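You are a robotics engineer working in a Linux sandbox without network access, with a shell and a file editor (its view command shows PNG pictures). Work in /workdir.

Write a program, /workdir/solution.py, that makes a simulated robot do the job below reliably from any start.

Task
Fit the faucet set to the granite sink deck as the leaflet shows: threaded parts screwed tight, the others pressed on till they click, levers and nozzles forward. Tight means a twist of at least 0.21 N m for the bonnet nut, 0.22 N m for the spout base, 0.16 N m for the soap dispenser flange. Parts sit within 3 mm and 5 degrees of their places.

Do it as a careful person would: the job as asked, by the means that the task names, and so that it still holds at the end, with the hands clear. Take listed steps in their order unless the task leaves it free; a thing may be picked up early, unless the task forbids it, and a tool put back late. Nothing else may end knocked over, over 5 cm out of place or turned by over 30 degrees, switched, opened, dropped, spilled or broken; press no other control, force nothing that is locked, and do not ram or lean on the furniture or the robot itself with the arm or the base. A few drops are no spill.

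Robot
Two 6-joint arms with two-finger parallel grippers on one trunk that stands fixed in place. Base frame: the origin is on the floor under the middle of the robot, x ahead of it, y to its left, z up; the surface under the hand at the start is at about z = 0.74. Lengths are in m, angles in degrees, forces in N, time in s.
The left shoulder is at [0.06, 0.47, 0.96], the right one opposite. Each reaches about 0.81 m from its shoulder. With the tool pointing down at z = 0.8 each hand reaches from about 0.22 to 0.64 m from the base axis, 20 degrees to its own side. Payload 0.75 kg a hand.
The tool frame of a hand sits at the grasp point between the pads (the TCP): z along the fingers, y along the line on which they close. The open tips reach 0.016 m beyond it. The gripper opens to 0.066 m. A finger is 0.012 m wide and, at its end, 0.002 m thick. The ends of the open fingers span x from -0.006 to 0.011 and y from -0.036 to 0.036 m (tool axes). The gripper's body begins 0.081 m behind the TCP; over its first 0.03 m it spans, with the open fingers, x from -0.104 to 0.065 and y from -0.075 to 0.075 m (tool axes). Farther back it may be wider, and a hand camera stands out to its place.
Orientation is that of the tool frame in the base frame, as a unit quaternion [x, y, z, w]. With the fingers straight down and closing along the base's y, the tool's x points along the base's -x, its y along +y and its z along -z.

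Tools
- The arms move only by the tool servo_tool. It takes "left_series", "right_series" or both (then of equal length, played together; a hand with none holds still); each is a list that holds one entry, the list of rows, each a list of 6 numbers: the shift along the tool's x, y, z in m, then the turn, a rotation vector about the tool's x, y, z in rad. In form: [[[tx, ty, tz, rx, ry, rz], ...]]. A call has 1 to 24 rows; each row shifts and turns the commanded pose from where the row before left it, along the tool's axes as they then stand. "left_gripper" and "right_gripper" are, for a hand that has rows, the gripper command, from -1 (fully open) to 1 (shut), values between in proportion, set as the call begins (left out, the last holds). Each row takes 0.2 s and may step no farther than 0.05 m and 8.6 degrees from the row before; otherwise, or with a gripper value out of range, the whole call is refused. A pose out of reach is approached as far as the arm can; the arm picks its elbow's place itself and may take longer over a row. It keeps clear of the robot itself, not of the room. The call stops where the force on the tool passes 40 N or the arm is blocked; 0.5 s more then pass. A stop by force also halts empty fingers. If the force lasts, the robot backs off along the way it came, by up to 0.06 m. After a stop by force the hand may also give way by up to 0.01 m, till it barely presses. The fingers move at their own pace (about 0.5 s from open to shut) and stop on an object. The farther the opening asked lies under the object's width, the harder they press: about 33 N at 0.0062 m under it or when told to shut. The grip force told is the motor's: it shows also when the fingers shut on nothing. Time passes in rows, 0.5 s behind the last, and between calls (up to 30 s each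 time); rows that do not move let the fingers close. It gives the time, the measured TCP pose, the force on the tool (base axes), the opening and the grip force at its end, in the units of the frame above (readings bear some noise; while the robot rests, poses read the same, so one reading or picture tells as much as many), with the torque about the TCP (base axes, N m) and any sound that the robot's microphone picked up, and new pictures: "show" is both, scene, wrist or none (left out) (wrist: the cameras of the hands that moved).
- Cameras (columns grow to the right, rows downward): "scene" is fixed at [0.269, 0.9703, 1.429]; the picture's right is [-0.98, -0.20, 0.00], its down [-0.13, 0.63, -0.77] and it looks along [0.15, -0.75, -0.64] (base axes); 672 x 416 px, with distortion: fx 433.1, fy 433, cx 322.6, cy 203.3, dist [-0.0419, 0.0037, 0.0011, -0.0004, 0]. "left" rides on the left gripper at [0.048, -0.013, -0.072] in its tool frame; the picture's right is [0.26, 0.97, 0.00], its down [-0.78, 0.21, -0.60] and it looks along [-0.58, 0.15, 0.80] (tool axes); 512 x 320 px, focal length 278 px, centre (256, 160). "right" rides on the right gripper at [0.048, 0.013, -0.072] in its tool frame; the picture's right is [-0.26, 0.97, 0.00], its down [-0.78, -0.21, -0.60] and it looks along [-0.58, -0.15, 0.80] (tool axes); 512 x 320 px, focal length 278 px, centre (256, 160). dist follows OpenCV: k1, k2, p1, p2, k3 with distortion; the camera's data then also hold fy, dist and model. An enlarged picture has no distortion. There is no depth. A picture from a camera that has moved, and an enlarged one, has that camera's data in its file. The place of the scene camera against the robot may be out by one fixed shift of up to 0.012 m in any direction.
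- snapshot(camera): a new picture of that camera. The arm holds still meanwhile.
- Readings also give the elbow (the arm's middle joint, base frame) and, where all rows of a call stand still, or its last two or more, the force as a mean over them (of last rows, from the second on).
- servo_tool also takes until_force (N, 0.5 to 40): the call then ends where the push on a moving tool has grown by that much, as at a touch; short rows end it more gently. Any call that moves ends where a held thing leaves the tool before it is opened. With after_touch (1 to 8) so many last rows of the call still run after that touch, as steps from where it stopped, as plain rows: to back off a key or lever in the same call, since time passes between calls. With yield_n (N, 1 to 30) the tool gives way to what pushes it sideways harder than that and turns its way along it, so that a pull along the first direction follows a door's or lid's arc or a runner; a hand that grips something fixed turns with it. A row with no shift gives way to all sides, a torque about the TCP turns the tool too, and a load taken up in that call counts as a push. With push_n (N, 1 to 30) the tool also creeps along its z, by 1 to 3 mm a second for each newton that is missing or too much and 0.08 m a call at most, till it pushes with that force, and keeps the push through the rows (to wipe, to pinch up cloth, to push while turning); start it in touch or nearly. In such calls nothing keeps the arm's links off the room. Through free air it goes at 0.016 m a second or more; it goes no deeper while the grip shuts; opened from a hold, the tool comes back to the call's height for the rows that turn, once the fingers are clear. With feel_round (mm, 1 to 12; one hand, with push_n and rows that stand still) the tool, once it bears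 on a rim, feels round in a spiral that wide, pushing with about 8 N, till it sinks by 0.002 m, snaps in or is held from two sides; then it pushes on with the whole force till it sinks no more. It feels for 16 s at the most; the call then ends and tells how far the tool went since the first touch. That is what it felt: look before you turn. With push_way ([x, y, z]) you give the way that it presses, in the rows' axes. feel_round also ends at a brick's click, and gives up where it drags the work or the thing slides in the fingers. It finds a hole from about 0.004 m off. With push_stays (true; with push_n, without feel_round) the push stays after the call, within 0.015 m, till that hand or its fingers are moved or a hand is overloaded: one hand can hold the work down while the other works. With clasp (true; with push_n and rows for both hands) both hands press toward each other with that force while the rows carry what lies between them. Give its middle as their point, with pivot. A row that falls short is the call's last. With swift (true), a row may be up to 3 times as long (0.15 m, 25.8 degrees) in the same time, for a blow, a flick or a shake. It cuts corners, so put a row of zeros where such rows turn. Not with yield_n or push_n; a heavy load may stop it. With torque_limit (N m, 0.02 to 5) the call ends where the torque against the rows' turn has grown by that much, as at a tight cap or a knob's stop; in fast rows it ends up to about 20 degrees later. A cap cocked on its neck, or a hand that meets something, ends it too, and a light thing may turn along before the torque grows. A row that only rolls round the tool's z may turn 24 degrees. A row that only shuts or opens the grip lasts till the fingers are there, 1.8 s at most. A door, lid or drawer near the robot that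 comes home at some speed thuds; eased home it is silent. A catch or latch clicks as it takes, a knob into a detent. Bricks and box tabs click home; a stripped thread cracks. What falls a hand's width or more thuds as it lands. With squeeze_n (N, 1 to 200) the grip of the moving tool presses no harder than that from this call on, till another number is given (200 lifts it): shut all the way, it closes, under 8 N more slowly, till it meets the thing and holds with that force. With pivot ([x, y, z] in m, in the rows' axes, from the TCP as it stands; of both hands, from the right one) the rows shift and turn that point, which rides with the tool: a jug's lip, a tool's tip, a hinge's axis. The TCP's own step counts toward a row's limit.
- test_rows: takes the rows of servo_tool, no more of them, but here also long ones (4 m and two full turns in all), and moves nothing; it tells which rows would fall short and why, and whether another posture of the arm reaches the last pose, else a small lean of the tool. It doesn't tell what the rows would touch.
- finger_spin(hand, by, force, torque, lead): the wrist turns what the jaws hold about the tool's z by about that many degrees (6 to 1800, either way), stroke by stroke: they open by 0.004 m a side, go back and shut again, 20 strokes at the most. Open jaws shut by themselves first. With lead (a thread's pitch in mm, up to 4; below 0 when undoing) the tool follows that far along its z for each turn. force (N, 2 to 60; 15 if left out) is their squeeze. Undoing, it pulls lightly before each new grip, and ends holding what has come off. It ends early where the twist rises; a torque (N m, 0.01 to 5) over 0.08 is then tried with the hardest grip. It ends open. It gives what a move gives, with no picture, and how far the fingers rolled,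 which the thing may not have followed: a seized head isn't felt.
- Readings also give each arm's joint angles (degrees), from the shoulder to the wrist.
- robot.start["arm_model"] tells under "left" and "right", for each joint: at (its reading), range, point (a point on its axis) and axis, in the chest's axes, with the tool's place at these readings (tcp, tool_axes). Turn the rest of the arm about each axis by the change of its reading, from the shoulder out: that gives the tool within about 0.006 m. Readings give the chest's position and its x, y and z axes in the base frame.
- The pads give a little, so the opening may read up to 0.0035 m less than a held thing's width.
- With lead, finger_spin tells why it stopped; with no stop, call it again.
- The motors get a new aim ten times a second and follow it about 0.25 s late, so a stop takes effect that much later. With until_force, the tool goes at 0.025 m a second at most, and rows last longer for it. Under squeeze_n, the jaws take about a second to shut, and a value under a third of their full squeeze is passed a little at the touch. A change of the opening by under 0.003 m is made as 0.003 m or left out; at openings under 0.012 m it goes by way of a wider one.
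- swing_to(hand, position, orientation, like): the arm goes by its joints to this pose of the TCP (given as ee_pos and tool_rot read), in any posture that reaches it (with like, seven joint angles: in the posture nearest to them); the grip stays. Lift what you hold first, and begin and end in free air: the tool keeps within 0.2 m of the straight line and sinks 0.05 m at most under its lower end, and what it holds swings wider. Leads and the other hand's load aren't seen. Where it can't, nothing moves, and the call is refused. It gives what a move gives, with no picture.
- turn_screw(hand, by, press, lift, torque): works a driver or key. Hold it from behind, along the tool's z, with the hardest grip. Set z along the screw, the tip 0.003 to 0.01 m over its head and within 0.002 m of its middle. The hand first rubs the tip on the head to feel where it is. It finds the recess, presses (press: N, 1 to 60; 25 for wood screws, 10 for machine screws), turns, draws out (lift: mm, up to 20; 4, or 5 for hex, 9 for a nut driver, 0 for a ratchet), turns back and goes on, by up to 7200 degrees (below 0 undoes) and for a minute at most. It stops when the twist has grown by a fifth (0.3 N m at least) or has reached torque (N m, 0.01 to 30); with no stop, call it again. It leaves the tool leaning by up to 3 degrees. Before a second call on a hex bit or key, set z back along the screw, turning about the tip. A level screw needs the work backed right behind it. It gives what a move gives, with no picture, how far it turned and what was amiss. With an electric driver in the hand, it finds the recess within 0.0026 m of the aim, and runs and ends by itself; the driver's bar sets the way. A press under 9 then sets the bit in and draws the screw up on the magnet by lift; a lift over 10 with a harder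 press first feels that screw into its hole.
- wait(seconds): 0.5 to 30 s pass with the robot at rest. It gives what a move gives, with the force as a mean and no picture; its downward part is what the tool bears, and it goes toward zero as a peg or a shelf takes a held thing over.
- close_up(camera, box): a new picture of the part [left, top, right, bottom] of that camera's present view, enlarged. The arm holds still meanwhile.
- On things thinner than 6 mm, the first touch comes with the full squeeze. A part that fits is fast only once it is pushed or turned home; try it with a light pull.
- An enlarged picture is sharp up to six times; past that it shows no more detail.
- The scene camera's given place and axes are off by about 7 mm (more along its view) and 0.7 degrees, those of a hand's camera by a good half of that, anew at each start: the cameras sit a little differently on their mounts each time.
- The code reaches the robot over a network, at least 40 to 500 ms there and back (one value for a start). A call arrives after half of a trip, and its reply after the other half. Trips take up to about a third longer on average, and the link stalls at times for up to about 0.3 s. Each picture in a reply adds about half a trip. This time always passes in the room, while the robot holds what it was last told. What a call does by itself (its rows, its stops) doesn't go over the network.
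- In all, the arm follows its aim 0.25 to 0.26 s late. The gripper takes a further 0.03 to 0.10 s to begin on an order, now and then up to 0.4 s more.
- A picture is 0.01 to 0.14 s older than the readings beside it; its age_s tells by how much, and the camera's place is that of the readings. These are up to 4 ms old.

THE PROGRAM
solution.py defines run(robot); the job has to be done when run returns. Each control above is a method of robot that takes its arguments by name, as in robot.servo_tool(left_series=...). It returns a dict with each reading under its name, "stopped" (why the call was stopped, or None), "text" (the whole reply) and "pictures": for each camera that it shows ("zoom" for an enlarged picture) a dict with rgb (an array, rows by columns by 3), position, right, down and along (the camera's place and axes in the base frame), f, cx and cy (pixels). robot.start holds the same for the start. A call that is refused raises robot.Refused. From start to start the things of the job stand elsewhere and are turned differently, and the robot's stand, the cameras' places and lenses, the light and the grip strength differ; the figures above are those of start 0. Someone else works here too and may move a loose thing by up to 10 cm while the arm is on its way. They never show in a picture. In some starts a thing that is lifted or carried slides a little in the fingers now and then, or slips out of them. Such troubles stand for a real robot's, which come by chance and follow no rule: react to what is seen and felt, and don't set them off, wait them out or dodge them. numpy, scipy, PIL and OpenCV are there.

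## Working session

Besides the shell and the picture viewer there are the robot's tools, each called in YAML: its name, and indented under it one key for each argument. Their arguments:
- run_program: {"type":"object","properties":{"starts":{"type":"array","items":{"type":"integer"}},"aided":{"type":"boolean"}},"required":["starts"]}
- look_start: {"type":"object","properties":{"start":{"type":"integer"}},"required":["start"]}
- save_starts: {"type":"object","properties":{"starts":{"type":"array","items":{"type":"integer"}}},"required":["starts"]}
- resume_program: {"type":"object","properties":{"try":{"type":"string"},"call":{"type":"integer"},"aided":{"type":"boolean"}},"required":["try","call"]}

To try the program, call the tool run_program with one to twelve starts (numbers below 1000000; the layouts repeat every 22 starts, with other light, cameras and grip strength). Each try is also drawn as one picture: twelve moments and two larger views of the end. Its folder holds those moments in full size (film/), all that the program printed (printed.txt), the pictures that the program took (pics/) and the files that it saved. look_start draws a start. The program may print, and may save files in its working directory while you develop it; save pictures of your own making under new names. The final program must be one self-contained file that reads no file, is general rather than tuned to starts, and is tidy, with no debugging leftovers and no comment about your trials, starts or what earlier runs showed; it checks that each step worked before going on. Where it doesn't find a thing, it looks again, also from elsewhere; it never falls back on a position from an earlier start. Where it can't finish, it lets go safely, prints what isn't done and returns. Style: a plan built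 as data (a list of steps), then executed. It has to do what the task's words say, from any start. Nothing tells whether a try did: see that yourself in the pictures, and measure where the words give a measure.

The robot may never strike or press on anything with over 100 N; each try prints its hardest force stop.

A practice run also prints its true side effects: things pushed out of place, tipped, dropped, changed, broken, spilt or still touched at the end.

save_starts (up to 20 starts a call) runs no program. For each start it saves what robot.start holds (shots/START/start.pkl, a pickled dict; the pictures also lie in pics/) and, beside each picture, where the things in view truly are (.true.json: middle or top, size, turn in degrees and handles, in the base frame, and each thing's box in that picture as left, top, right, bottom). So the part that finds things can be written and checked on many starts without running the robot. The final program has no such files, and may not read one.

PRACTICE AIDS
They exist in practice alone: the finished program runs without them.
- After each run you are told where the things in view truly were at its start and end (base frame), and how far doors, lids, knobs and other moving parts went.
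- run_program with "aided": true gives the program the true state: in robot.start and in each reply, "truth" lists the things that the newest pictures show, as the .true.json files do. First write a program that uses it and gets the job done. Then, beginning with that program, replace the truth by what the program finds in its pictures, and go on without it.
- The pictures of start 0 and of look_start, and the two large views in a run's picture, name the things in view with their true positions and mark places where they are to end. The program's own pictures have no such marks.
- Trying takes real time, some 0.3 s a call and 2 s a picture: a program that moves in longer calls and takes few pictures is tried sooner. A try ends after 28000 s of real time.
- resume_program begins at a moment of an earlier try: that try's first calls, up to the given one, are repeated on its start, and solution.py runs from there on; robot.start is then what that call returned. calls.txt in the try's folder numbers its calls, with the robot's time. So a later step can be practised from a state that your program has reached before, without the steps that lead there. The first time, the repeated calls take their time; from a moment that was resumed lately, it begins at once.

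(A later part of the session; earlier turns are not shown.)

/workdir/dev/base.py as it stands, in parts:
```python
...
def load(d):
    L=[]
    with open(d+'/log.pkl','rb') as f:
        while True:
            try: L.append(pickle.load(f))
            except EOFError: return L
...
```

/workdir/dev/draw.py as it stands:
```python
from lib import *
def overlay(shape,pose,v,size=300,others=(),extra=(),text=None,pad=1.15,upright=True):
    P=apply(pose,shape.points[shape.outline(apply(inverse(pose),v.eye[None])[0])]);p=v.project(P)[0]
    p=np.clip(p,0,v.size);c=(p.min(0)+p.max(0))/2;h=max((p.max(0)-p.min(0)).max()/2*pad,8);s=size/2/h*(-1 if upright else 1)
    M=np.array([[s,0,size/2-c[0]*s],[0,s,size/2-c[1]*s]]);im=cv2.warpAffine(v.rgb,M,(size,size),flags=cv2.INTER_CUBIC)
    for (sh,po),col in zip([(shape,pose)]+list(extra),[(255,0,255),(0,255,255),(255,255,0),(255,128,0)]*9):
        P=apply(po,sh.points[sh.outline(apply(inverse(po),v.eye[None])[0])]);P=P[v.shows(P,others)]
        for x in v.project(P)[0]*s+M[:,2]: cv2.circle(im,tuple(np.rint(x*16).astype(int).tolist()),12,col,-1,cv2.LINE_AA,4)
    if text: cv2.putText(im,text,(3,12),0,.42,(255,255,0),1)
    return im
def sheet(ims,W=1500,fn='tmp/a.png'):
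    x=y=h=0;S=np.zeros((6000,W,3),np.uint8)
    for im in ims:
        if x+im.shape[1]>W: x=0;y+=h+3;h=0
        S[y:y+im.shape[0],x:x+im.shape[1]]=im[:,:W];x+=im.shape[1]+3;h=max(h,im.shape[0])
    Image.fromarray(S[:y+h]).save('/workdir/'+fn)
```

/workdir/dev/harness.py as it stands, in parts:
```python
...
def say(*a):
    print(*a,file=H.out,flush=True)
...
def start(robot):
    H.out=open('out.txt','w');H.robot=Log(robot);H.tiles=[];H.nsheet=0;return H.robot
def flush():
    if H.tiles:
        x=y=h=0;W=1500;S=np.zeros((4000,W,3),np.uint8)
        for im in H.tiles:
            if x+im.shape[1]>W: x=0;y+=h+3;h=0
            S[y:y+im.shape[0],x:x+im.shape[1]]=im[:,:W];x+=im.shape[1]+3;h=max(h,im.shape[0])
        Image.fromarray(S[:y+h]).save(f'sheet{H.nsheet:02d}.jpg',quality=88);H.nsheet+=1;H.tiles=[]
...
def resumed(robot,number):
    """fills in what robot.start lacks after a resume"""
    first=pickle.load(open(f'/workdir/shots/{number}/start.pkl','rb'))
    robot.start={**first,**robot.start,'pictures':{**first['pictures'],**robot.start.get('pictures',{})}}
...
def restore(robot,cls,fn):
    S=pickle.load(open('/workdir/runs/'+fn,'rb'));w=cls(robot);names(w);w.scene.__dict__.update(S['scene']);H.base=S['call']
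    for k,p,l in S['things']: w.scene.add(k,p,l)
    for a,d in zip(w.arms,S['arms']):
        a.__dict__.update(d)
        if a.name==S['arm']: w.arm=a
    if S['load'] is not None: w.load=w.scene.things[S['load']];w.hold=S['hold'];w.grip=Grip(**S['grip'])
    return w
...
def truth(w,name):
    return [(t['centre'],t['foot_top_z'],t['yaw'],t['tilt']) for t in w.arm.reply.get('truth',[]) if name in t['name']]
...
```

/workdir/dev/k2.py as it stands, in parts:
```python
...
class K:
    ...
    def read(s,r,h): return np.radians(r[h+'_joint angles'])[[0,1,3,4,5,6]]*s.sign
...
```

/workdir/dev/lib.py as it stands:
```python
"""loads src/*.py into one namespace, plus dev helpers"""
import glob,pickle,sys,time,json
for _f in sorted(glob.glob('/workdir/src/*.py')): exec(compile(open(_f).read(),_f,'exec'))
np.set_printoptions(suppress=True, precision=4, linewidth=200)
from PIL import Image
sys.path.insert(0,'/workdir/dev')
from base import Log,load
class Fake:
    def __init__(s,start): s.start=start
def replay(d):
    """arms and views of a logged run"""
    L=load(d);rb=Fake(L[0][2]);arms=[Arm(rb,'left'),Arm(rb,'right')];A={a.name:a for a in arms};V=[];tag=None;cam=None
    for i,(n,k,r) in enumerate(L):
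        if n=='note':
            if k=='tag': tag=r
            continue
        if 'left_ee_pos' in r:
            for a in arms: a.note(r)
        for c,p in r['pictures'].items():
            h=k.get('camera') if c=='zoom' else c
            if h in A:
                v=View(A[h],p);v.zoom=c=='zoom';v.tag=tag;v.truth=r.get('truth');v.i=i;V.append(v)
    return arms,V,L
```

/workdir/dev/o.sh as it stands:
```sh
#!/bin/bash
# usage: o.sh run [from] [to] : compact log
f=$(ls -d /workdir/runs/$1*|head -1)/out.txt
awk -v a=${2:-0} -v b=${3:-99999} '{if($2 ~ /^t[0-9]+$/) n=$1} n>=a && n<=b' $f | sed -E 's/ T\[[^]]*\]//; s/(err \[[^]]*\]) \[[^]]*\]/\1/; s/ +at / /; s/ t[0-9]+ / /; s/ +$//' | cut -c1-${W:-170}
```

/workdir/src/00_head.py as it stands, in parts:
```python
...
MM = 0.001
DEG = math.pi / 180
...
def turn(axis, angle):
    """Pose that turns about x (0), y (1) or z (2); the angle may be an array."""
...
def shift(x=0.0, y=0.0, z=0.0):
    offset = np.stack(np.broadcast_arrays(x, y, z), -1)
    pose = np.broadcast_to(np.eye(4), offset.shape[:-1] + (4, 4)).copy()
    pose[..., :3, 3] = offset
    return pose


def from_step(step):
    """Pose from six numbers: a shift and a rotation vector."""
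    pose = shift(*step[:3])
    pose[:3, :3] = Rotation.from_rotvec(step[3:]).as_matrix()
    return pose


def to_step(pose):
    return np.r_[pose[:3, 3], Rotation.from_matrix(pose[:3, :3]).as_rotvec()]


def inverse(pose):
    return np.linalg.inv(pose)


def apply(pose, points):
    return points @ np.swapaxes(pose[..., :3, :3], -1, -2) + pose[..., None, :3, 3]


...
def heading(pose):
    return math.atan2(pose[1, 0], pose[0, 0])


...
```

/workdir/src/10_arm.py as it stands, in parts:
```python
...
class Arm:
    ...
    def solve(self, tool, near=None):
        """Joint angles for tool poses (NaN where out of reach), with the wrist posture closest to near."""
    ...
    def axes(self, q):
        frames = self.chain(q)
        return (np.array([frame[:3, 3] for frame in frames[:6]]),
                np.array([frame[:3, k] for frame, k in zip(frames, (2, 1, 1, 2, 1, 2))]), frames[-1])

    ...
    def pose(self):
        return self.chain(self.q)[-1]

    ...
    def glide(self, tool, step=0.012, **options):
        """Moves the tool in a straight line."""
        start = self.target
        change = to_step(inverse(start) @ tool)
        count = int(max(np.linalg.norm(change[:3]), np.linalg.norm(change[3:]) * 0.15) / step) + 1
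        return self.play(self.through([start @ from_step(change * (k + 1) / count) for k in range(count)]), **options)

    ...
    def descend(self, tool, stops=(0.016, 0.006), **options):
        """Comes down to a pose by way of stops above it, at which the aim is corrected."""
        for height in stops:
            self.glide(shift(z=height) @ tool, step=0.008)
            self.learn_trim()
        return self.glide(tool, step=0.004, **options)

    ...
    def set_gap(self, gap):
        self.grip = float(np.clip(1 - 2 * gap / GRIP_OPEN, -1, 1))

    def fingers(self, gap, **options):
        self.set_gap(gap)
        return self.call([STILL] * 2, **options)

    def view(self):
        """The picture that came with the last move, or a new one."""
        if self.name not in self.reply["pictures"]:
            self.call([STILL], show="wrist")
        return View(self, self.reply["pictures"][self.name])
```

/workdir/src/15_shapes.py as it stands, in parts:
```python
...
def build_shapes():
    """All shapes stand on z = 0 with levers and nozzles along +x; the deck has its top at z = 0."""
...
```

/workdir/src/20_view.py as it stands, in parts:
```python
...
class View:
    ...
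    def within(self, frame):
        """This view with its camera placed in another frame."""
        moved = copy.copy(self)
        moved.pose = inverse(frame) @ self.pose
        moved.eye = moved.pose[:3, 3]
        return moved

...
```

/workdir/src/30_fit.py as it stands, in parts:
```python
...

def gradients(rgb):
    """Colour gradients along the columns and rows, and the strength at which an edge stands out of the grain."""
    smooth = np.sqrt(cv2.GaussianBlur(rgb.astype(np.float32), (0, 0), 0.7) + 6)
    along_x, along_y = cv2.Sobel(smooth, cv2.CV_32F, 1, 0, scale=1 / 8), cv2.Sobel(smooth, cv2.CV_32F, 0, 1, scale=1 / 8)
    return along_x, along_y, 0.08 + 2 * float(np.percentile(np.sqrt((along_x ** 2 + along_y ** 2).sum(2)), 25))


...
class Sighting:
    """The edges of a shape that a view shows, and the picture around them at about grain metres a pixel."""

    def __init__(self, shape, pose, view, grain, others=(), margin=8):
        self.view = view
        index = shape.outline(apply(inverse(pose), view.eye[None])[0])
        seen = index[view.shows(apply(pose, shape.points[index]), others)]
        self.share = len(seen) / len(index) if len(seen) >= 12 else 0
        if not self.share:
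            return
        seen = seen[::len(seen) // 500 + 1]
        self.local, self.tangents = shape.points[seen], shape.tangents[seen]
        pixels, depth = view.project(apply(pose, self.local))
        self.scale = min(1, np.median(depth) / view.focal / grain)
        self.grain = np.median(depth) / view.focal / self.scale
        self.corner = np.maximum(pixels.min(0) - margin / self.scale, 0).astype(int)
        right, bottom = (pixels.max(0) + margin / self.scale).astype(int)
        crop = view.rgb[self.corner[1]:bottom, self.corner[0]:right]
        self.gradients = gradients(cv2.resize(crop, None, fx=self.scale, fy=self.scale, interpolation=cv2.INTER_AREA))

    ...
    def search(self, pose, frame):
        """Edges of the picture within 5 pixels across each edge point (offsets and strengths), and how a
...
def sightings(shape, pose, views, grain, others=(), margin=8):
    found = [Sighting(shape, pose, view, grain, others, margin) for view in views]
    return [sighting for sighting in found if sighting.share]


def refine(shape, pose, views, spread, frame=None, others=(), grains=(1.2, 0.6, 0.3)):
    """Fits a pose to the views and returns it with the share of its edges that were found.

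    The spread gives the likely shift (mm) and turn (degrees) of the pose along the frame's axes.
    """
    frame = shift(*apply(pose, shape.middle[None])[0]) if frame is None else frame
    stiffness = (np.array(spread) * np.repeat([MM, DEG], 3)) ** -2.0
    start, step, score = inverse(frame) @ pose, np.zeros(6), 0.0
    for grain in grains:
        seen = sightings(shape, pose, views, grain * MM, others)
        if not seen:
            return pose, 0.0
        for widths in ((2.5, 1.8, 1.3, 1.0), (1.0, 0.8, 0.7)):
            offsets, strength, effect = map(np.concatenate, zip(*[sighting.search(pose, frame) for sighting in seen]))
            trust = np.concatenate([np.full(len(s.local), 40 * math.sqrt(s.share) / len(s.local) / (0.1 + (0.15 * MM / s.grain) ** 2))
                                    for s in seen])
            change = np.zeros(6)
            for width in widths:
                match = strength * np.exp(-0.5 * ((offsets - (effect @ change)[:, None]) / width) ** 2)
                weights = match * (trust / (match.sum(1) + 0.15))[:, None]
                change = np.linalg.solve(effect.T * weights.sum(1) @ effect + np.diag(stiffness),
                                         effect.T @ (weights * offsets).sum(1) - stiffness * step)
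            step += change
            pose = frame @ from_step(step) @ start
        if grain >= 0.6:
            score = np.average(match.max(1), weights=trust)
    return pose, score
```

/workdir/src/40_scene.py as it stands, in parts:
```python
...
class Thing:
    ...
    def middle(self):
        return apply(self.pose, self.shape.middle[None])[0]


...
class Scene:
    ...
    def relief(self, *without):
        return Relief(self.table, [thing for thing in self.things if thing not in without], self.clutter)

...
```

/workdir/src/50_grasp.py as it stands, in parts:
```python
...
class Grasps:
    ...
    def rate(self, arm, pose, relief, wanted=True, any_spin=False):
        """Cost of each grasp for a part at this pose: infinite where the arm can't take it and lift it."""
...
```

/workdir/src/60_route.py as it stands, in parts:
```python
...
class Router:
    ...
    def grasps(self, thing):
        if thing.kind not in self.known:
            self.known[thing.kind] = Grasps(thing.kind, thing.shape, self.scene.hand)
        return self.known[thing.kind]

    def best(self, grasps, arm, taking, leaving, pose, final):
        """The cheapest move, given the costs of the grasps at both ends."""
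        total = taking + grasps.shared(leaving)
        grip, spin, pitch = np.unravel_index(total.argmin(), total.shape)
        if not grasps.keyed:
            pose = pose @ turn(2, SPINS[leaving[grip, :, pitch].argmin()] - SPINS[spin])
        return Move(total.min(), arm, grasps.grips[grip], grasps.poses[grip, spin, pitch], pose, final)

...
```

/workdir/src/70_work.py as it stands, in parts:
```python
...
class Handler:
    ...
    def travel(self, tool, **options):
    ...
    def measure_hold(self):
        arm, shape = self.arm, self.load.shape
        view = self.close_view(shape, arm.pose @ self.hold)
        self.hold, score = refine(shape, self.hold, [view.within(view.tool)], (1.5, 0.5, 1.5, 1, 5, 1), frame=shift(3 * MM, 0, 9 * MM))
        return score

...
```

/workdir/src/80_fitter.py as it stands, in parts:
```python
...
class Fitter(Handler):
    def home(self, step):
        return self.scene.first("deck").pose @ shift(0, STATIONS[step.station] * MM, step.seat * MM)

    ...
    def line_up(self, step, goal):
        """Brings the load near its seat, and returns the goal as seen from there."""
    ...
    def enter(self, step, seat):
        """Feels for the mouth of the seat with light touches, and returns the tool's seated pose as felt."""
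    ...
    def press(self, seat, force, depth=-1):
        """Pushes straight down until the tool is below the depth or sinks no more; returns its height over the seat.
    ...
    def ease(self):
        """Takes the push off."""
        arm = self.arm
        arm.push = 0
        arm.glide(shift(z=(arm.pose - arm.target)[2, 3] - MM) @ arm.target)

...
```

```bash
cd /workdir && dev/o.sh 025
```

```text
474 l n8 [613.7 75.6 904.3] err [0.8 -0.3 0.9] F[9 -7 -2] gap 20.4
475 l n6 [614.2 76.3 876.9] err [1.2 0.4 1.4] F[3 -2 3] gap 20.4
476 l n4 [613.1 76.2 865.0] err [0.2 0.4 -0.5] F[2 -1 3] gap 20.4
477 l n4 [613.4 76.0 859.0] err [0.5 0.1 -0.5] F[0 0 3] gap 20.4
478 l n4 [614.6 75.2 857.4] err [1.6 -0.7 1.5] F[5 -3 7] gap 20.4 push 1
479 l n3 [614.6 75.1 857.2] err [1.7 -0.8 2.8] F[7 -4 11] gap 20.4 push 2
480 l n3 [614.4 75.2 857.2] err [1.5 -0.7 3.0] F[13 -8 12] gap 20.4 push 6
481 l n3 [613.4 75.5 857.2] err [0.4 -0.3 3.0] F[14 -8 15] gap 20.4 push 11
482 l n3 [613.1 75.7 857.0] err [0.1 -0.2 2.8] F[6 -4 18] gap 20.4 push 15
press 15 3.5429219597489237
483 l n1 [612.9 75.7 857.0] err [0.0 -0.1 2.8] F[7 -4 17] gap 20.4 push 15
[([0.625, 0.066, 0.826], [0.808, 0.844], 124.0, 0), ([0.435, -0.36, 0.758], [0.74, 0.776], -175.0, 0)] [([0.626, 0.106, 0.791], [0.74, 0.842], -91.0, 0)]
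484 l n3 [612.9 76.0 856.8] err [-0.1 0.1 2.8] F[-6 4 20] gap 20.4 push 21
485 l n3 [613.1 75.9 856.6] err [0.1 -0.0 2.8] F[6 -4 25] gap 20.4 push 22
press 22 3.1970648305681415
486 l n1 [613.2 75.9 856.5] err [0.2 0.0 2.7] F[5 -4 28] gap 20.4 push 22
[([0.625, 0.066, 0.826], [0.808, 0.844], 124.0, 0), ([0.435, -0.36, 0.758], [0.74, 0.776], -175.0, 0)] [([0.626, 0.106, 0.791], [0.74, 0.842], -91.0, 0)]
487 l n3 [613.0 75.4 856.1] err [0.0 -0.4 2.5] F[11 -8 33] gap 20.4 push 28
488 l n3 [613.0 75.4 856.1] err [0.0 -0.4 3.0] F[10 -7 33] gap 20.4 push 28
press 28 2.656255145331743
489 l n1 [613.0 75.4 856.1] err [0.1 -0.5 3.0] F[9 -6 33] gap 20.4 push 28
[([0.625, 0.066, 0.826], [0.808, 0.844], 124.0, 0), ([0.435, -0.36, 0.758], [0.74, 0.776], -175.0, 0)] [([0.626, 0.106, 0.791], [0.74, 0.842], -91.0, 0)]
490 l n3 [612.9 75.4 856.0] err [-0.0 -0.5 2.9] F[10 -8 36] gap 20.4 push 33
press 33 2.5139637658886382
491 l n1 [612.9 75.4 856.0] err [-0.0 -0.5 2.9] F[10 -7 36] gap 20.4 push 33
[([0.625, 0.066, 0.826], [0.808, 0.844], 124.0, 0), ([0.435, -0.36, 0.758], [0.74, 0.776], -175.0, 0)] [([0.626, 0.106, 0.791], [0.74, 0.842], -91.0, 0)]
492 l n5 [612.9 77.3 860.3] err [-0.0 1.4 5.4] F[-6 4 -3] gap 20.4
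493 l n7 [613.4 77.1 905.6] err [0.5 1.2 0.6] F[-2 1 -4] gap 20.4
494 l n1 [613.5 76.6 906.3] err [0.5 0.7 1.3] F[-1 1 -4] gap 20.4
TRUTH [([0.625, 0.066, 0.826], [0.808, 0.844], 124.0, 0), ([0.435, -0.36, 0.758], [0.74, 0.776], -175.0, 0)]
495 l n8 [616.4 71.1 882.1] err [1.0 -1.3 1.8] F[1 -1 2] gap 61.9
496 l n7 [615.2 70.5 848.0] err [-0.1 -1.9 1.7] F[3 -3 3] gap 61.9
497 l n4 [614.6 71.2 835.5] err [-0.8 -1.2 -0.9] F[1 -1 3] gap 61.9
498 l n4 [615.1 71.6 832.1] err [-0.3 -0.8 1.8] F[2 -3 3] gap 61.9
499 l n2 [615.5 72.4 831.2] err [0.1 -0.1 0.9] F[1 -2 5] gap 43.9
500 l n4 [615.0 73.3 832.3] err [-0.4 0.9 -1.1] F[8 -7 -5] gap 43.9
([0.624, 0.066, 0.826], [0.808, 0.845], 123.0, 0)
501 l n4 [615.6 72.9 836.3] err [0.2 0.5 0.0] F[12 -11 -5] gap 43.9
([0.625, 0.066, 0.83], [0.812, 0.848], 123.0, 0)
502 l n3 [614.5 73.8 836.9] err [-0.8 1.3 -2.4] F[4 -4 -5] gap 43.9
([0.624, 0.067, 0.831], [0.813, 0.849], 123.0, 1)
503 l n3 [614.6 74.1 837.9] err [-0.7 1.6 -4.4] F[2 -1 -7] gap 43.9
([0.624, 0.067, 0.832], [0.814, 0.851], 123.0, 1)
504 l n5 [615.4 73.6 832.9] err [-0.0 1.1 -2.1] F[-6 6 2] gap 43.9 push 1
505 l n4 [615.7 73.3 831.3] err [0.3 0.8 1.4] F[-11 9 5] gap 43.9 push 1
506 l n3 [616.8 72.7 831.2] err [1.4 0.3 2.9] F[-6 5 8] gap 43.9 push 2
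507 l n3 [616.6 72.5 831.1] err [1.3 0.1 2.9] F[-9 8 9] gap 43.9 push 5
press 5 0.7506201736559026
508 l n1 [616.6 72.4 831.1] err [1.3 0.0 2.9] F[-9 9 9] gap 43.9 push 5
([0.626, 0.066, 0.826], [0.808, 0.844], 124.0, 0) [([0.626, 0.106, 0.791], [0.74, 0.842], -91.0, 0)]
509 l n3 [616.6 72.3 830.7] err [1.3 -0.2 2.6] F[6 -5 16] gap 43.9 push 11
510 l n3 [616.2 71.8 830.3] err [0.8 -0.6 2.6] F[14 -11 18] gap 43.9 push 15
press 15 0.015555578663728475
511 l n1 [616.2 71.9 830.4] err [0.8 -0.5 2.7] F[14 -11 18] gap 43.9 push 15
([0.626, 0.066, 0.826], [0.808, 0.844], 123.0, 0) [([0.626, 0.106, 0.791], [0.74, 0.842], -91.0, 0)]
512 l n3 [616.2 71.7 830.0] err [0.8 -0.7 2.7] F[10 -9 22] gap 43.9 push 21
513 l n3 [615.2 72.4 829.9] err [-0.2 0.0 2.9] F[-0 1 21] gap 43.9 push 21
press 21 -0.4346157704879783
514 l n1 [615.1 72.5 829.9] err [-0.3 0.1 2.9] F[1 1 21] gap 43.9 push 21
([0.625, 0.067, 0.826], [0.808, 0.844], 124.0, 0) [([0.626, 0.106, 0.791], [0.74, 0.842], -91.0, 0)]
515 l n3 [615.0 72.3 829.4] err [-0.4 -0.1 2.5] F[3 -2 26] gap 43.9 push 26
516 l n3 [615.0 72.4 829.4] err [-0.4 -0.0 3.0] F[-6 6 25] gap 43.9 push 26
press 26 -0.8911457711612281
517 l n1 [615.1 72.4 829.5] err [-0.3 -0.0 3.0] F[-7 7 25] gap 43.9 push 26
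([0.625, 0.067, 0.826], [0.808, 0.844], 124.0, 0) [([0.626, 0.106, 0.791], [0.74, 0.842], -91.0, 0)]
518 l n3 [615.2 72.2 828.1] err [-0.2 -0.2 1.7] F[5 -4 29] gap 43.9 push 30
519 l n3 [615.0 72.2 827.5] err [-0.4 -0.2 2.4] F[10 -8 29] gap 43.9 push 30
520 l n3 [614.7 72.3 827.0] err [-0.7 -0.1 2.5] F[10 -9 30] gap 43.9 push 30
521 l n3 [614.6 72.4 826.4] err [-0.8 0.0 2.3] F[3 -3 29] gap 43.9 push 30
522 l n3 [614.5 72.4 826.0] err [-0.8 -0.0 2.7] F[-3 3 29] gap 43.9 push 30
press 30 -4.2821092941398575
523 l n1 [614.5 72.5 826.0] err [-0.9 0.0 2.6] F[-5 4 30] gap 43.9 push 30
([0.625, 0.067, 0.826], [0.808, 0.844], 124.0, 0) [([0.626, 0.106, 0.791], [0.74, 0.842], -91.0, 0)]
524 l n5 [614.9 74.3 829.5] err [-0.5 1.9 4.5] F[-3 2 -3] gap 43.9
525 l n1 [615.0 74.3 830.0] err [-0.4 1.9 5.0] F[-4 4 -3] gap 43.9
([0.625, 0.067, 0.829], [0.81, 0.847], 124.0, 0) [([0.626, 0.106, 0.791], [0.74, 0.842], -91.0, 0)]
```

```bash
cd /workdir && cat > solution.py <<'E'
import sys; sys.path.insert(0,'/workdir/dev')
from harness import *
def run(robot):
    resumed(robot,1);robot=start(robot);w=restore(robot,Fitter,'022_start1/snap_6.pkl');sc=w.scene
    try:
        a=w.arm;step=PLAN[7]
        th=[t for t in sc.things if t.kind=='escutcheon' and not t.loose][0];th.loose=True
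        g=w.router.grasps(th);rel=sc.relief(*[t for t in sc.things if not t.loose and t.kind!='deck'],th)
        m=w.router.best(g,a,g.rate(a,th.pose,rel),g.rate(a,w.home(step),rel,any_spin=True),w.home(step),True)
        tool=th.pose@m.grasp;a.set_gap(m.grip.gap);w.travel(shift(z=.05)@tool);a.descend(tool)
        w.load,w.hold,w.grip=th,inverse(m.grasp),m.grip;a.fingers(0);a.glide(shift(z=.075)@tool,step=.006,show='wrist');w.measure_hold()
        goal=w.line_up(step,m.pose);seat=w.enter(step,goal@inverse(w.hold))
        for f in (5,15,21,26):
            say('press',f,w.press(seat,f)*1e3);a.view();say(truth(w,'escutcheon'))
        w.ease();t0=a.target
        for k in range(1,5):
            a.glide(shift(z=.003*k)@t0,step=.003,show='wrist');say(truth(w,'escutcheon'))
    except Failed as e: say('FAILED',e)
    finally: flush()
E
```

```text
(no output)
```

resume_program:
  try: "022_start1"
  call: 473
  aided: true

```text
start 1: the program ran to its end; ended at 1167 s after 38 calls; force stops 0; side effects: fs hot bell is still touched; picture: runs/026_start1/film.png
truly, at the start (base frame, m): granite sink deck middle [0.626, 0.106, 0.791], turned -91.0 degrees; red faucet cartridge middle [0.556, -0.235, 0.796], turned -91.0 degrees; handle escutcheon middle [0.396, 0.408, 0.758], turned 118.0 degrees; blue faucet cartridge middle [0.555, -0.291, 0.796], turned -91.0 degrees; handle escutcheon middle [0.435, -0.36, 0.758], turned -175.0 degrees; spout gasket middle [0.439, -0.26, 0.787], turned -91.0 degrees; soap pump middle [0.735, -0.301, 0.748], turned -171.0 degrees; side sprayer middle [0.478, 0.211, 0.754], turned -79.0 degrees; bonnet nut middle [0.366, 0.273, 0.748], turned -64.0 degrees; hot lever handle middle [0.489, 0.269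, 0.756], turned -88.0 degrees; red index button middle [0.5, -0.233, 0.779], turned -91.0 degrees; bonnet nut middle [0.501, 0.094, 0.748], turned 143.0 degrees; cold lever handle middle [0.4, -0.049, 0.756], turned -63.0 degrees; blue index button middle [0.499, -0.289, 0.779], turned -91.0 degrees; spout base middle [0.455, -0.155, 0.76], turned 161.0 degrees; gooseneck spout middle [0.676, 0.423, 0.848], turned -90.0 degrees
truly, at the end (base frame, m): granite sink deck middle [0.626, 0.106, 0.791], turned -91.0 degrees; red faucet cartridge middle [0.628, 0.226, 0.837], turned -70.0 degrees; handle escutcheon middle [0.628, 0.227, 0.832], turned 164.0 degrees; blue faucet cartridge middle [0.625, 0.066, 0.837], turned -36.0 degrees; handle escutcheon middle [0.435, -0.36, 0.758], turned -175.0 degrees; spout gasket middle [0.626, 0.146, 0.809], turned -18.0 degrees; soap pump middle [0.735, -0.301, 0.748], turned -171.0 degrees; side sprayer middle [0.478, 0.211, 0.754], turned -79.0 degrees; bonnet nut middle [0.629, 0.226, 0.829], turned 22.0 degrees; hot lever handle middle [0.489, 0.269, 0.756], turned -88.0 degrees; red index button middle [0.497, -0.234, 0.779], turned -92.0 degrees; bonnet nut middle [0.625, 0.066, 0.829], turned -159.0 degrees; cold lever handle middle [0.4, -0.049, 0.756], turned -63.0 degrees; blue index button middle [0.496, -0.29, 0.779], turned -92.0 degrees; spout base middle [0.627, 0.146, 0.831], turned 139.0 degrees; gooseneck spout middle [0.676, 0.423, 0.848], turned -90.0 degrees
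```

```bash
cd /workdir && dev/o.sh 026 | tail -42
```

```text
482 l n8 [619.1 232.0 901.0] err [0.2 -0.1 -1.9] F[13 -7 -1] gap 44.9
483 l n4 [619.3 232.3 896.0] err [0.4 0.3 1.1] F[2 -1 2] gap 44.9
484 l n4 [618.8 232.3 885.0] err [-0.1 0.3 -1.0] F[2 -1 2] gap 44.9
485 l n4 [618.5 232.4 877.9] err [-0.4 0.4 0.7] F[2 -1 2] gap 44.9
486 l n4 [618.9 232.1 868.6] err [-0.0 0.1 0.3] F[3 -2 2] gap 44.9
487 l n4 [618.3 231.9 858.7] err [-0.6 -0.1 -0.8] F[3 -2 2] gap 44.9
488 l n4 [617.7 232.4 856.3] err [-1.2 0.4 0.6] F[-8 4 4] gap 44.9 push 1
489 l n3 [617.5 232.4 850.1] err [-1.4 0.4 -3.2] F[-2 1 2] gap 44.9 push 2
490 l n5 [617.7 232.3 843.6] err [0.2 -0.2 -3.5] F[4 -2 2] gap 44.9 push 3
491 l n5 [617.4 232.4 837.8] err [-0.1 -0.0 -2.8] F[5 -3 3] gap 44.9 push 5
492 l n4 [617.2 232.2 832.2] err [-0.3 -0.2 -2.6] F[-0 0 3] gap 44.9 push 5
493 l n4 [617.5 232.0 827.3] err [-0.0 -0.4 -1.9] F[1 -0 5] gap 44.9 push 5
494 l n4 [617.9 232.0 826.8] err [0.4 -0.5 2.6] F[-0 -1 11] gap 44.9 push 5
495 l n3 [618.1 231.9 826.6] err [0.6 -0.6 2.7] F[1 -3 13] gap 44.9 push 5
press 5 0.08720718542765127
496 l n1 [618.1 231.8 826.6] err [0.6 -0.6 2.7] F[1 -3 14] gap 44.9 push 5
[([0.628, 0.226, 0.826], [0.808, 0.844], 164.0, 0), ([0.435, -0.36, 0.758], [0.74, 0.776], -175.0, 0)]
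497 l n3 [617.9 231.8 826.3] err [0.4 -0.6 2.8] F[5 -3 16] gap 44.9 push 11
498 l n3 [617.8 231.7 826.2] err [0.3 -0.7 2.8] F[4 -2 17] gap 44.9 push 15
press 15 -0.31275088023074993
499 l n1 [617.8 231.7 826.2] err [0.4 -0.7 2.8] F[4 -2 17] gap 44.9 push 15
[([0.628, 0.226, 0.826], [0.808, 0.844], 164.0, 0), ([0.435, -0.36, 0.758], [0.74, 0.776], -175.0, 0)]
500 l n3 [617.6 231.6 825.6] err [0.1 -0.9 2.4] F[6 -4 20] gap 44.9 push 21
501 l n3 [617.4 231.6 825.0] err [-0.1 -0.8 2.4] F[6 -4 20] gap 44.9 push 21
502 l n3 [617.1 231.7 824.1] err [-0.4 -0.7 2.1] F[8 -5 21] gap 44.9 push 21
503 l n3 [617.2 231.7 823.8] err [-0.3 -0.7 2.7] F[6 -4 24] gap 44.9 push 21
press 21 -2.6683042078973207
504 l n1 [617.2 231.7 823.7] err [-0.3 -0.8 2.6] F[5 -4 25] gap 44.9 push 21
[([0.628, 0.227, 0.826], [0.808, 0.844], 164.0, 0), ([0.435, -0.36, 0.758], [0.74, 0.776], -175.0, 0)]
505 l n3 [617.1 231.6 823.6] err [-0.4 -0.9 2.9] F[0 -0 26] gap 44.9 push 26
press 26 -2.8835138719220943
506 l n1 [617.1 231.7 823.6] err [-0.4 -0.7 2.9] F[1 -1 27] gap 44.9 push 26
[([0.628, 0.227, 0.826], [0.808, 0.844], 164.0, 0), ([0.435, -0.36, 0.758], [0.74, 0.776], -175.0, 0)]
507 l n4 [618.0 232.6 827.0] err [0.5 0.2 4.4] F[-5 3 -3] gap 44.9
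508 l n3 [617.7 233.0 827.5] err [0.3 0.6 1.9] F[-1 0 -4] gap 44.9
[([0.628, 0.227, 0.828], [0.81, 0.847], 164.0, 0), ([0.435, -0.36, 0.758], [0.74, 0.776], -175.0, 0)]
509 l n4 [617.2 232.9 828.6] err [-0.2 0.5 -0.0] F[2 -1 -5] gap 44.9
[([0.628, 0.227, 0.829], [0.811, 0.848], 164.0, 1), ([0.435, -0.36, 0.758], [0.74, 0.776], -175.0, 0)]
510 l n4 [617.1 232.9 829.4] err [-0.3 0.4 -2.2] F[4 -2 -6] gap 44.9
[([0.628, 0.227, 0.83], [0.812, 0.848], 164.0, 1), ([0.435, -0.36, 0.758], [0.74, 0.776], -175.0, 0)]
511 l n3 [617.0 232.9 830.9] err [-0.4 0.5 -3.7] F[4 -2 -8] gap 44.9
[([0.628, 0.227, 0.832], [0.813, 0.85], 164.0, 1), ([0.435, -0.36, 0.758], [0.74, 0.776], -175.0, 0)]
```

```bash
cd /workdir
ls tmp/*.py; grep -nE "fit |^hold|STEP|MOVE|FAILED" runs/022_start1/out.txt | sed -n '18,80p' | cut -c1-150
```

```text
tmp/a.py
tmp/cal0.py
tmp/cal10.py
tmp/ext.py
tmp/fit.py
tmp/fit1.py
tmp/fr.py
tmp/h.py
tmp/j1.py
tmp/j2.py
tmp/j3.py
tmp/j4.py
tmp/j5.py
tmp/j6.py
tmp/j7.py
tmp/j8.py
tmp/j9.py
tmp/jj.py
tmp/prof.py
tmp/prof2.py
tmp/prof3.py
tmp/prof4.py
tmp/prof5.py
tmp/prof6.py
tmp/prof7.py
tmp/sheet.py
tmp/sheet10.py
tmp/t.py
tmp/tr.py
77:hold [3.1 3.0 -4.8] [1.4 -0.6 0.2]
79:   fit escutcheon score 0.67 moved [-0.0 -0.1 -0.1] turned [-0.3 0.3 0.0] -> [15.5 -0.3 29.4]
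80:   fit ? score 0.40 moved [1.2 0.7 -0.2] turned [-0.2 0.1 0.2] -> [0.1 -3.8 1.3]
107:   fit ? score 0.37 moved [0.4 0.3 1.1] turned [-0.2 0.2 0.2] -> [-1.8 -4.7 3.5]
108:   fit escutcheon score 0.42 moved [-0.1 0.3 8.9] turned [0.1 0.5 0.4] -> [621.5 232.1 802.5]
112:STEP cold lever cold valve
113:MOVE cold lever left True 1.2 [618.6 71.8 839.2] tilt [0.55 -0.33 -0.77] real 996
115:   fit cold lever score 0.63 moved [0.0 -0.7 0.2] turned [-0.1 -0.3 4.4] -> [416.1 -35.1 736.9]
121:   fit cold lever score 0.56 moved [1.2 0.6 -1.0] turned [1.5 -0.7 2.3] -> [19.9 -0.3 25.6]
122:hold [2.0 -0.8 -0.6] [0.1 0.7 -3.1]
124:   fit cold lever score 0.53 moved [-0.1 0.3 -0.5] turned [0.4 0.3 0.6] -> [19.8 -0.2 25.2]
125:   fit ? score 0.47 moved [0.3 0.3 1.2] turned [0.0 0.2 -0.1] -> [-2.7 1.0 3.4]
148:   fit ? score 0.00 moved [0.0 0.0 0.0] turned [0.0 0.0 0.0] -> [0.0 0.0 0.0]
149:   fit cold lever score 0.67 moved [0.7 0.0 3.0] turned [-0.2 0.3 -0.6] -> [618.7 72.5 841.7]
153:STEP hot lever hot valve
154:MOVE hot lever left True 0.5 [621.7 231.8 839.2] tilt [0.34 0.05 -0.94] real 1073
156:   fit hot lever score 0.51 moved [-0.6 0.6 0.4] turned [-0.1 0.0 -0.5] -> [504.6 274.6 735.2]
162:   fit hot lever score 0.48 moved [1.6 3.5 -1.2] turned [1.7 -0.1 7.3] -> [16.6 0.7 30.4]
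163:hold [5.3 0.3 -2.0] [-1.3 -0.7 -7.4]
165:   fit hot lever score 0.39 moved [-0.1 -0.0 1.1] turned [2.2 -0.9 0.9] -> [16.3 -0.5 31.0]
166:   fit ? score 0.47 moved [-0.6 0.0 -0.2] turned [-0.1 0.0 -0.1] -> [-1.4 0.2 0.4]
189:   fit ? score 0.52 moved [-0.3 0.0 0.7] turned [-0.0 0.2 -0.0] -> [-3.5 -0.1 3.2]
190:   fit hot lever score 0.16 moved [-0.4 -0.1 6.1] turned [-0.4 -0.4 -1.6] -> [618.2 230.1 836.1]
194:STEP blue button cold valve
195:MOVE blue button right False 4.6 [474.0 -38.0 736.2] tilt [0.32 0.12 -0.94] real 1150
198:   fit blue button score 0.62 moved [-3.0 0.3 -0.5] turned [-0.0 -0.1 0.5] -> [493.9 -285.2 765.5]
204:   fit blue button score 0.58 moved [-1.2 -0.4 0.4] turned [-0.1 -1.3 -0.0] -> [10.2 -0.4 26.5]
205:hold [0.5 0.2 -0.2] [1.2 -0.1 -0.3]
212:MOVE blue button left True 1.4 [618.6 71.8 863.2] tilt [0.48 -0.42 -0.77] real 1176
217:   fit blue button score 0.69 moved [-3.6 1.2 0.7] turned [-0.0 -0.2 -0.0] -> [470.4 -36.8 736.9]
223:   fit blue button score 0.56 moved [-0.4 0.1 0.4] turned [0.2 -1.0 -0.2] -> [16.5 0.1 24.9]
224:hold [-0.4 0.5 -1.9] [-1.1 0.0 0.2]
226:   fit blue button score 0.43 moved [-0.1 -0.2 0.3] turned [0.0 0.5 -0.1] -> [16.5 -0.1 25.2]
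227:   fit ? score 0.52 moved [0.3 0.3 1.4] turned [-0.1 0.3 -0.1] -> [-3.4 0.4 4.3]
249:   fit ? score 0.63 moved [0.3 -0.6 0.9] turned [-0.1 0.0 0.0] -> [0.4 -2.2 1.1]
250:   fit blue button score 0.66 moved [0.1 0.1 3.5] turned [-0.2 0.2 1.2] -> [619.1 72.6 865.3]
254:STEP red button hot valve
255:MOVE red button right False 3.8 [438.0 -2.0 736.2] tilt [0.06 0.34 -0.94] real 1250
258:   fit red button score 0.58 moved [-5.4 -0.1 -0.9] turned [-0.0 -0.2 -0.8] -> [492.3 -230.0 765.1]
264:   fit red button score 0.60 moved [-0.2 -0.1 -0.8] turned [0.1 -0.9 -0.1] -> [10.4 -0.1 25.1]
265:hold [0.0 -0.3 1.1] [1.0 -0.2 -0.2]
272:MOVE red button left True 0.6 [621.7 231.8 863.2] tilt [0.29 -0.18 -0.94] real 1275
277:   fit red button score 0.68 moved [-2.7 0.9 0.6] turned [0.1 -0.1 0.3] -> [435.3 -1.1 736.8]
283:   fit red button score 0.64 moved [-0.0 0.2 0.4] turned [0.8 -1.4 -0.2] -> [11.2 0.1 26.2]
284:hold [0.1 0.7 -0.2] [-1.3 0.8 -0.0]
286:   fit red button score 0.32 moved [3.2 -1.5 -5.0] turned [0.1 11.5 -0.6] -> [16.1 -1.5 20.5]
287:   fit ? score 0.46 moved [0.7 0.4 1.3] turned [-0.3 0.2 0.3] -> [-2.1 -7.0 4.4]
351:FAILED it does not go in
```

```bash
cd /workdir && cat > tmp/l1.py <<'E'
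import sys;sys.path.insert(0,'dev')
from lib import *
from draw import *
arms,V,L=replay('runs/022_start1')
ims=[]
for v in V:
    n=v.i+438
    if v.zoom and (524<n<566 or n>640) : 
        im=cv2.resize(v.rgb[::-1,::-1],(480,300),interpolation=cv2.INTER_AREA);cv2.putText(im,f'{n} f{v.focal:.0f}',(3,12),0,.45,(255,255,0),1);ims.append(im)
    elif not v.zoom and n in(525,526,531,532,554,555,560,561,562):
        im=cv2.resize(v.rgb[::-1,::-1],(480,300),interpolation=cv2.INTER_AREA);cv2.putText(im,f'{n}',(3,12),0,.45,(255,255,0),1);ims.append(im)
print(len(ims));sheet(ims[:15])
E
python3 tmp/l1.py
```

```text
15
```

View /workdir/tmp/a.png

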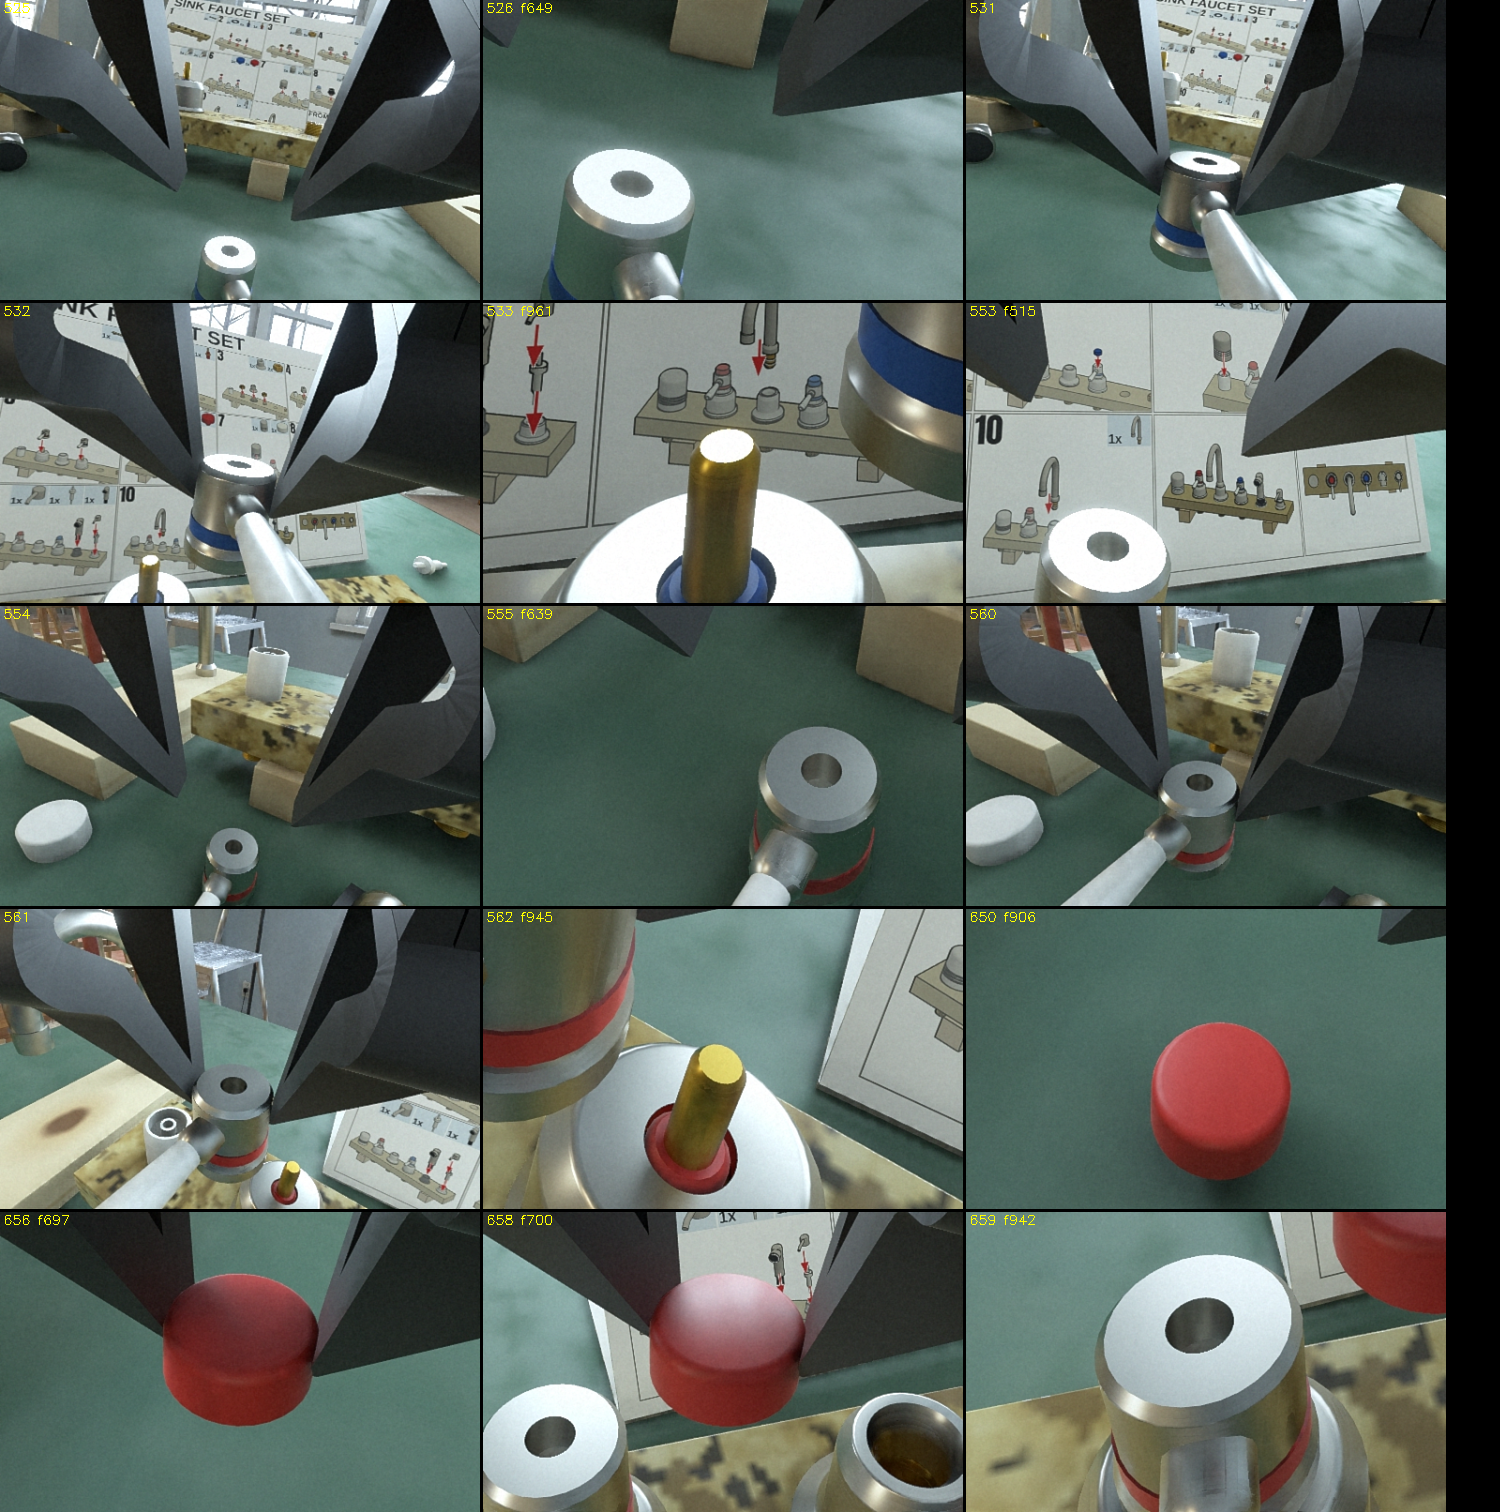

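```bash
cd /workdir && python3 - <<'E'
s=open('src/30_fit.py').read()
i=s.index('def refine(')
s=s[:i]+'''def refine(shape, pose, views, spread, frame=None, others=(), grains=(0.7, 0.35), expected=None):
    """Fits a pose to the views and returns it with the share of its edges that were found.

    The spread gives the likely shift (mm) and turn (degrees) from the expected pose, along the frame's axes.
    """
    frame = shift(*apply(pose, shape.middle[None])[0]) if frame is None else frame
    stiffness = (np.array(spread) * np.repeat([MM, DEG], 3)) ** -2.0
    start = inverse(frame) @ (pose if expected is None else expected)
    step, score = to_step(inverse(frame) @ pose @ inverse(start)), 0.0
    for grain in grains:
        seen = sightings(shape, pose, views, grain * MM, others)
        if not seen:
            return pose, 0.0
        trust = np.concatenate([np.full(len(s.local), 25 * math.sqrt(s.share) / len(s.local) / (0.25 + (0.15 * MM / s.grain) ** 2))
                                for s in seen])
        for widths in ((1.8, 1.3, 1.0), (1.0, 0.8, 0.7)):
            offsets, strength, effect = map(np.concatenate, zip(*[sighting.search(pose, frame) for sighting in seen]))
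            change = np.zeros(6)
            for width in widths:
                match = strength * np.exp(-0.5 * ((offsets - (effect @ change)[:, None]) / width) ** 2)
                weights = match * (trust / (match.sum(1) + 0.15))[:, None]
                change = np.linalg.solve(effect.T * weights.sum(1) @ effect + np.diag(stiffness),
                                         effect.T @ (weights * offsets).sum(1) - stiffness * step)
            step += change
            pose = frame @ from_step(step) @ start
        score = score or np.average(match.max(1), weights=trust)
    return pose, score


def locate(shape, pose, views, spread, frame=None, others=(), tries=3, grain=0.9):
    """Like refine, but first searches all the poses within three times the spread."""
    frame = shift(*apply(pose, shape.middle[None])[0]) if frame is None else frame
    sizes = np.array(spread) * np.repeat([MM, DEG], 3)
    seen = sightings(shape, pose, views, grain * MM, others, 8 + 4 * max(spread[:3]) / grain, 160)
    if not seen:
        return pose, 0.0
    points = apply(inverse(frame) @ pose, seen[0].local)
    moves = sizes * np.r_[1, 1, 1, [np.sqrt((np.cross(axis, points) ** 2).sum(1).mean()) for axis in np.eye(3)]]
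    pitch = seen[0].grain * 1.3
    while np.prod(2 * np.floor(3 * moves / pitch) + 1) > 9000:
        pitch *= 1.1
    grid = np.stack(np.meshgrid(*[np.arange(-(3 * move // pitch), 3 * move // pitch + 1) * pitch / max(move, 1e-9)
                                  for move in moves]), -1).reshape(-1, 6)
    grid = grid[(grid ** 2).sum(1) < 11]
    poses = frame @ from_step(grid * sizes) @ inverse(frame) @ pose
    merit = np.average([s.rate(poses) for s in seen], 0, [s.share for s in seen]) - PRIOR * (grid ** 2).sum(1)
    fits = []
    for _ in range(tries):
        best = merit.argmax()
        fits.append(refine(shape, poses[best], views, spread, frame, others, expected=pose))
        merit[np.linalg.norm((grid - grid[best]) * moves, axis=1) < 2.5 * pitch] = -1
    return max(fits, key=lambda fit: fit[1] - PRIOR * ((to_step(inverse(frame) @ fit[0] @ inverse(pose) @ frame) / sizes) ** 2).sum())
'''
s=s.replace("def __init__(self, shape, pose, view, grain, others=(), margin=8):","def __init__(self, shape, pose, view, grain, others, margin, most):").replace("seen[::len(seen) // 500 + 1]","seen[::len(seen) // most + 1]")
s=s.replace("""others=(), margin=8):
    found = [Sighting(shape, pose, view, grain, others, margin) for view in views]""","""others=(), margin=8, most=500):
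    found = [Sighting(shape, pose, view, grain, others, margin, most) for view in views]""")
s=s.replace("def gradients(rgb):","PRIOR = 0.004\n\n\ndef gradients(rgb):",1)
open('src/30_fit.py','w').write(s)
s=open('src/00_head.py').read()
s=s.replace('''    pose = shift(*step[:3])
    pose[:3, :3] = Rotation.from_rotvec(step[3:]).as_matrix()''','''    step = np.asarray(step)
    pose = shift(step[..., 0], step[..., 1], step[..., 2])
    pose[..., :3, :3] = Rotation.from_rotvec(step[..., 3:]).as_matrix()''')
open('src/00_head.py','w').write(s)
E
cat > tmp/l2.py <<'E'
import sys;sys.path.insert(0,'dev')
from lib import *
from draw import *
arms,V,L=replay('runs/022_start1')
S=pickle.load(open('runs/022_start1/snap_6.pkl','rb'))
for a,d in zip(arms,S['arms']): a.errors=d['errors']
for v in V: v.locate()
B={v.i+438:v for v in V};sh=build_shapes();ims=[]
def tr(v,n): return [t for t in v.truth if n in t['name']][0]
OFF=shift(-.0056,.0055,-.0058)
for ns,kind,p in (((531,532),'cold lever',[19.9,-.3,25.6]),((560,561),'hot lever',[16.6,0,30.4]),((656,658),'red button',[11.2,.1,26.2])):
  for n in ns:
    v=B[n];t=tr(v,kind.split()[0]+(' lever' if 'lever' in kind else ' index'));H=inverse(v.tool)@turn(2,(t['yaw']-90)*DEG);H[:3,3]=np.array(p)*MM
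    t0=time.time();P,s=locate(sh[kind],H,[v.within(v.tool)],(1.5,.4,1.5,1,3,1) if 'lever' not in kind else (1.5,.4,1.5,2,3,2),frame=shift(.003,0,.009))
    W=v.tool@P;print(n,kind,round(s,2),P[:3,3]*1e3,'yaw',round(heading(W)/DEG+90,1),'truth',t['yaw'],t['tilt'],W[:2,2]/DEG,round(time.time()-t0,2))
    ims.append(overlay(sh[kind],P,v.within(v.tool),size=490))
sheet(ims)
E
python3 tmp/l2.py
```

```text
531 cold lever 0.56 [20.0539 -0.4146 25.4319] yaw -62.0 truth -64.0 1 [ 0.0425 -0.5955] 0.04
532 cold lever 0.5 [19.77   -0.221  25.2214] yaw 268.1 truth -93.0 1 [ 0.4068 -0.4257] 0.06
560 hot lever 0.5 [15.76   -0.6812 31.0157] yaw 261.1 truth -98.0 1 [-0.991   0.8751] 0.04
561 hot lever 0.4 [16.1384 -0.7395 30.9695] yaw 266.6 truth -94.0 3 [-1.7316  1.6487] 0.04
656 red button 0.64 [11.3092  0.0883 26.0735] yaw -88.0 truth -88.0 0 [0.0835 1.0454] 0.01
658 red button 0.44 [12.1013 -0.0551 26.2596] yaw -38.9 truth -39.0 1 [ 0.9133 -0.5265] 0.01
```

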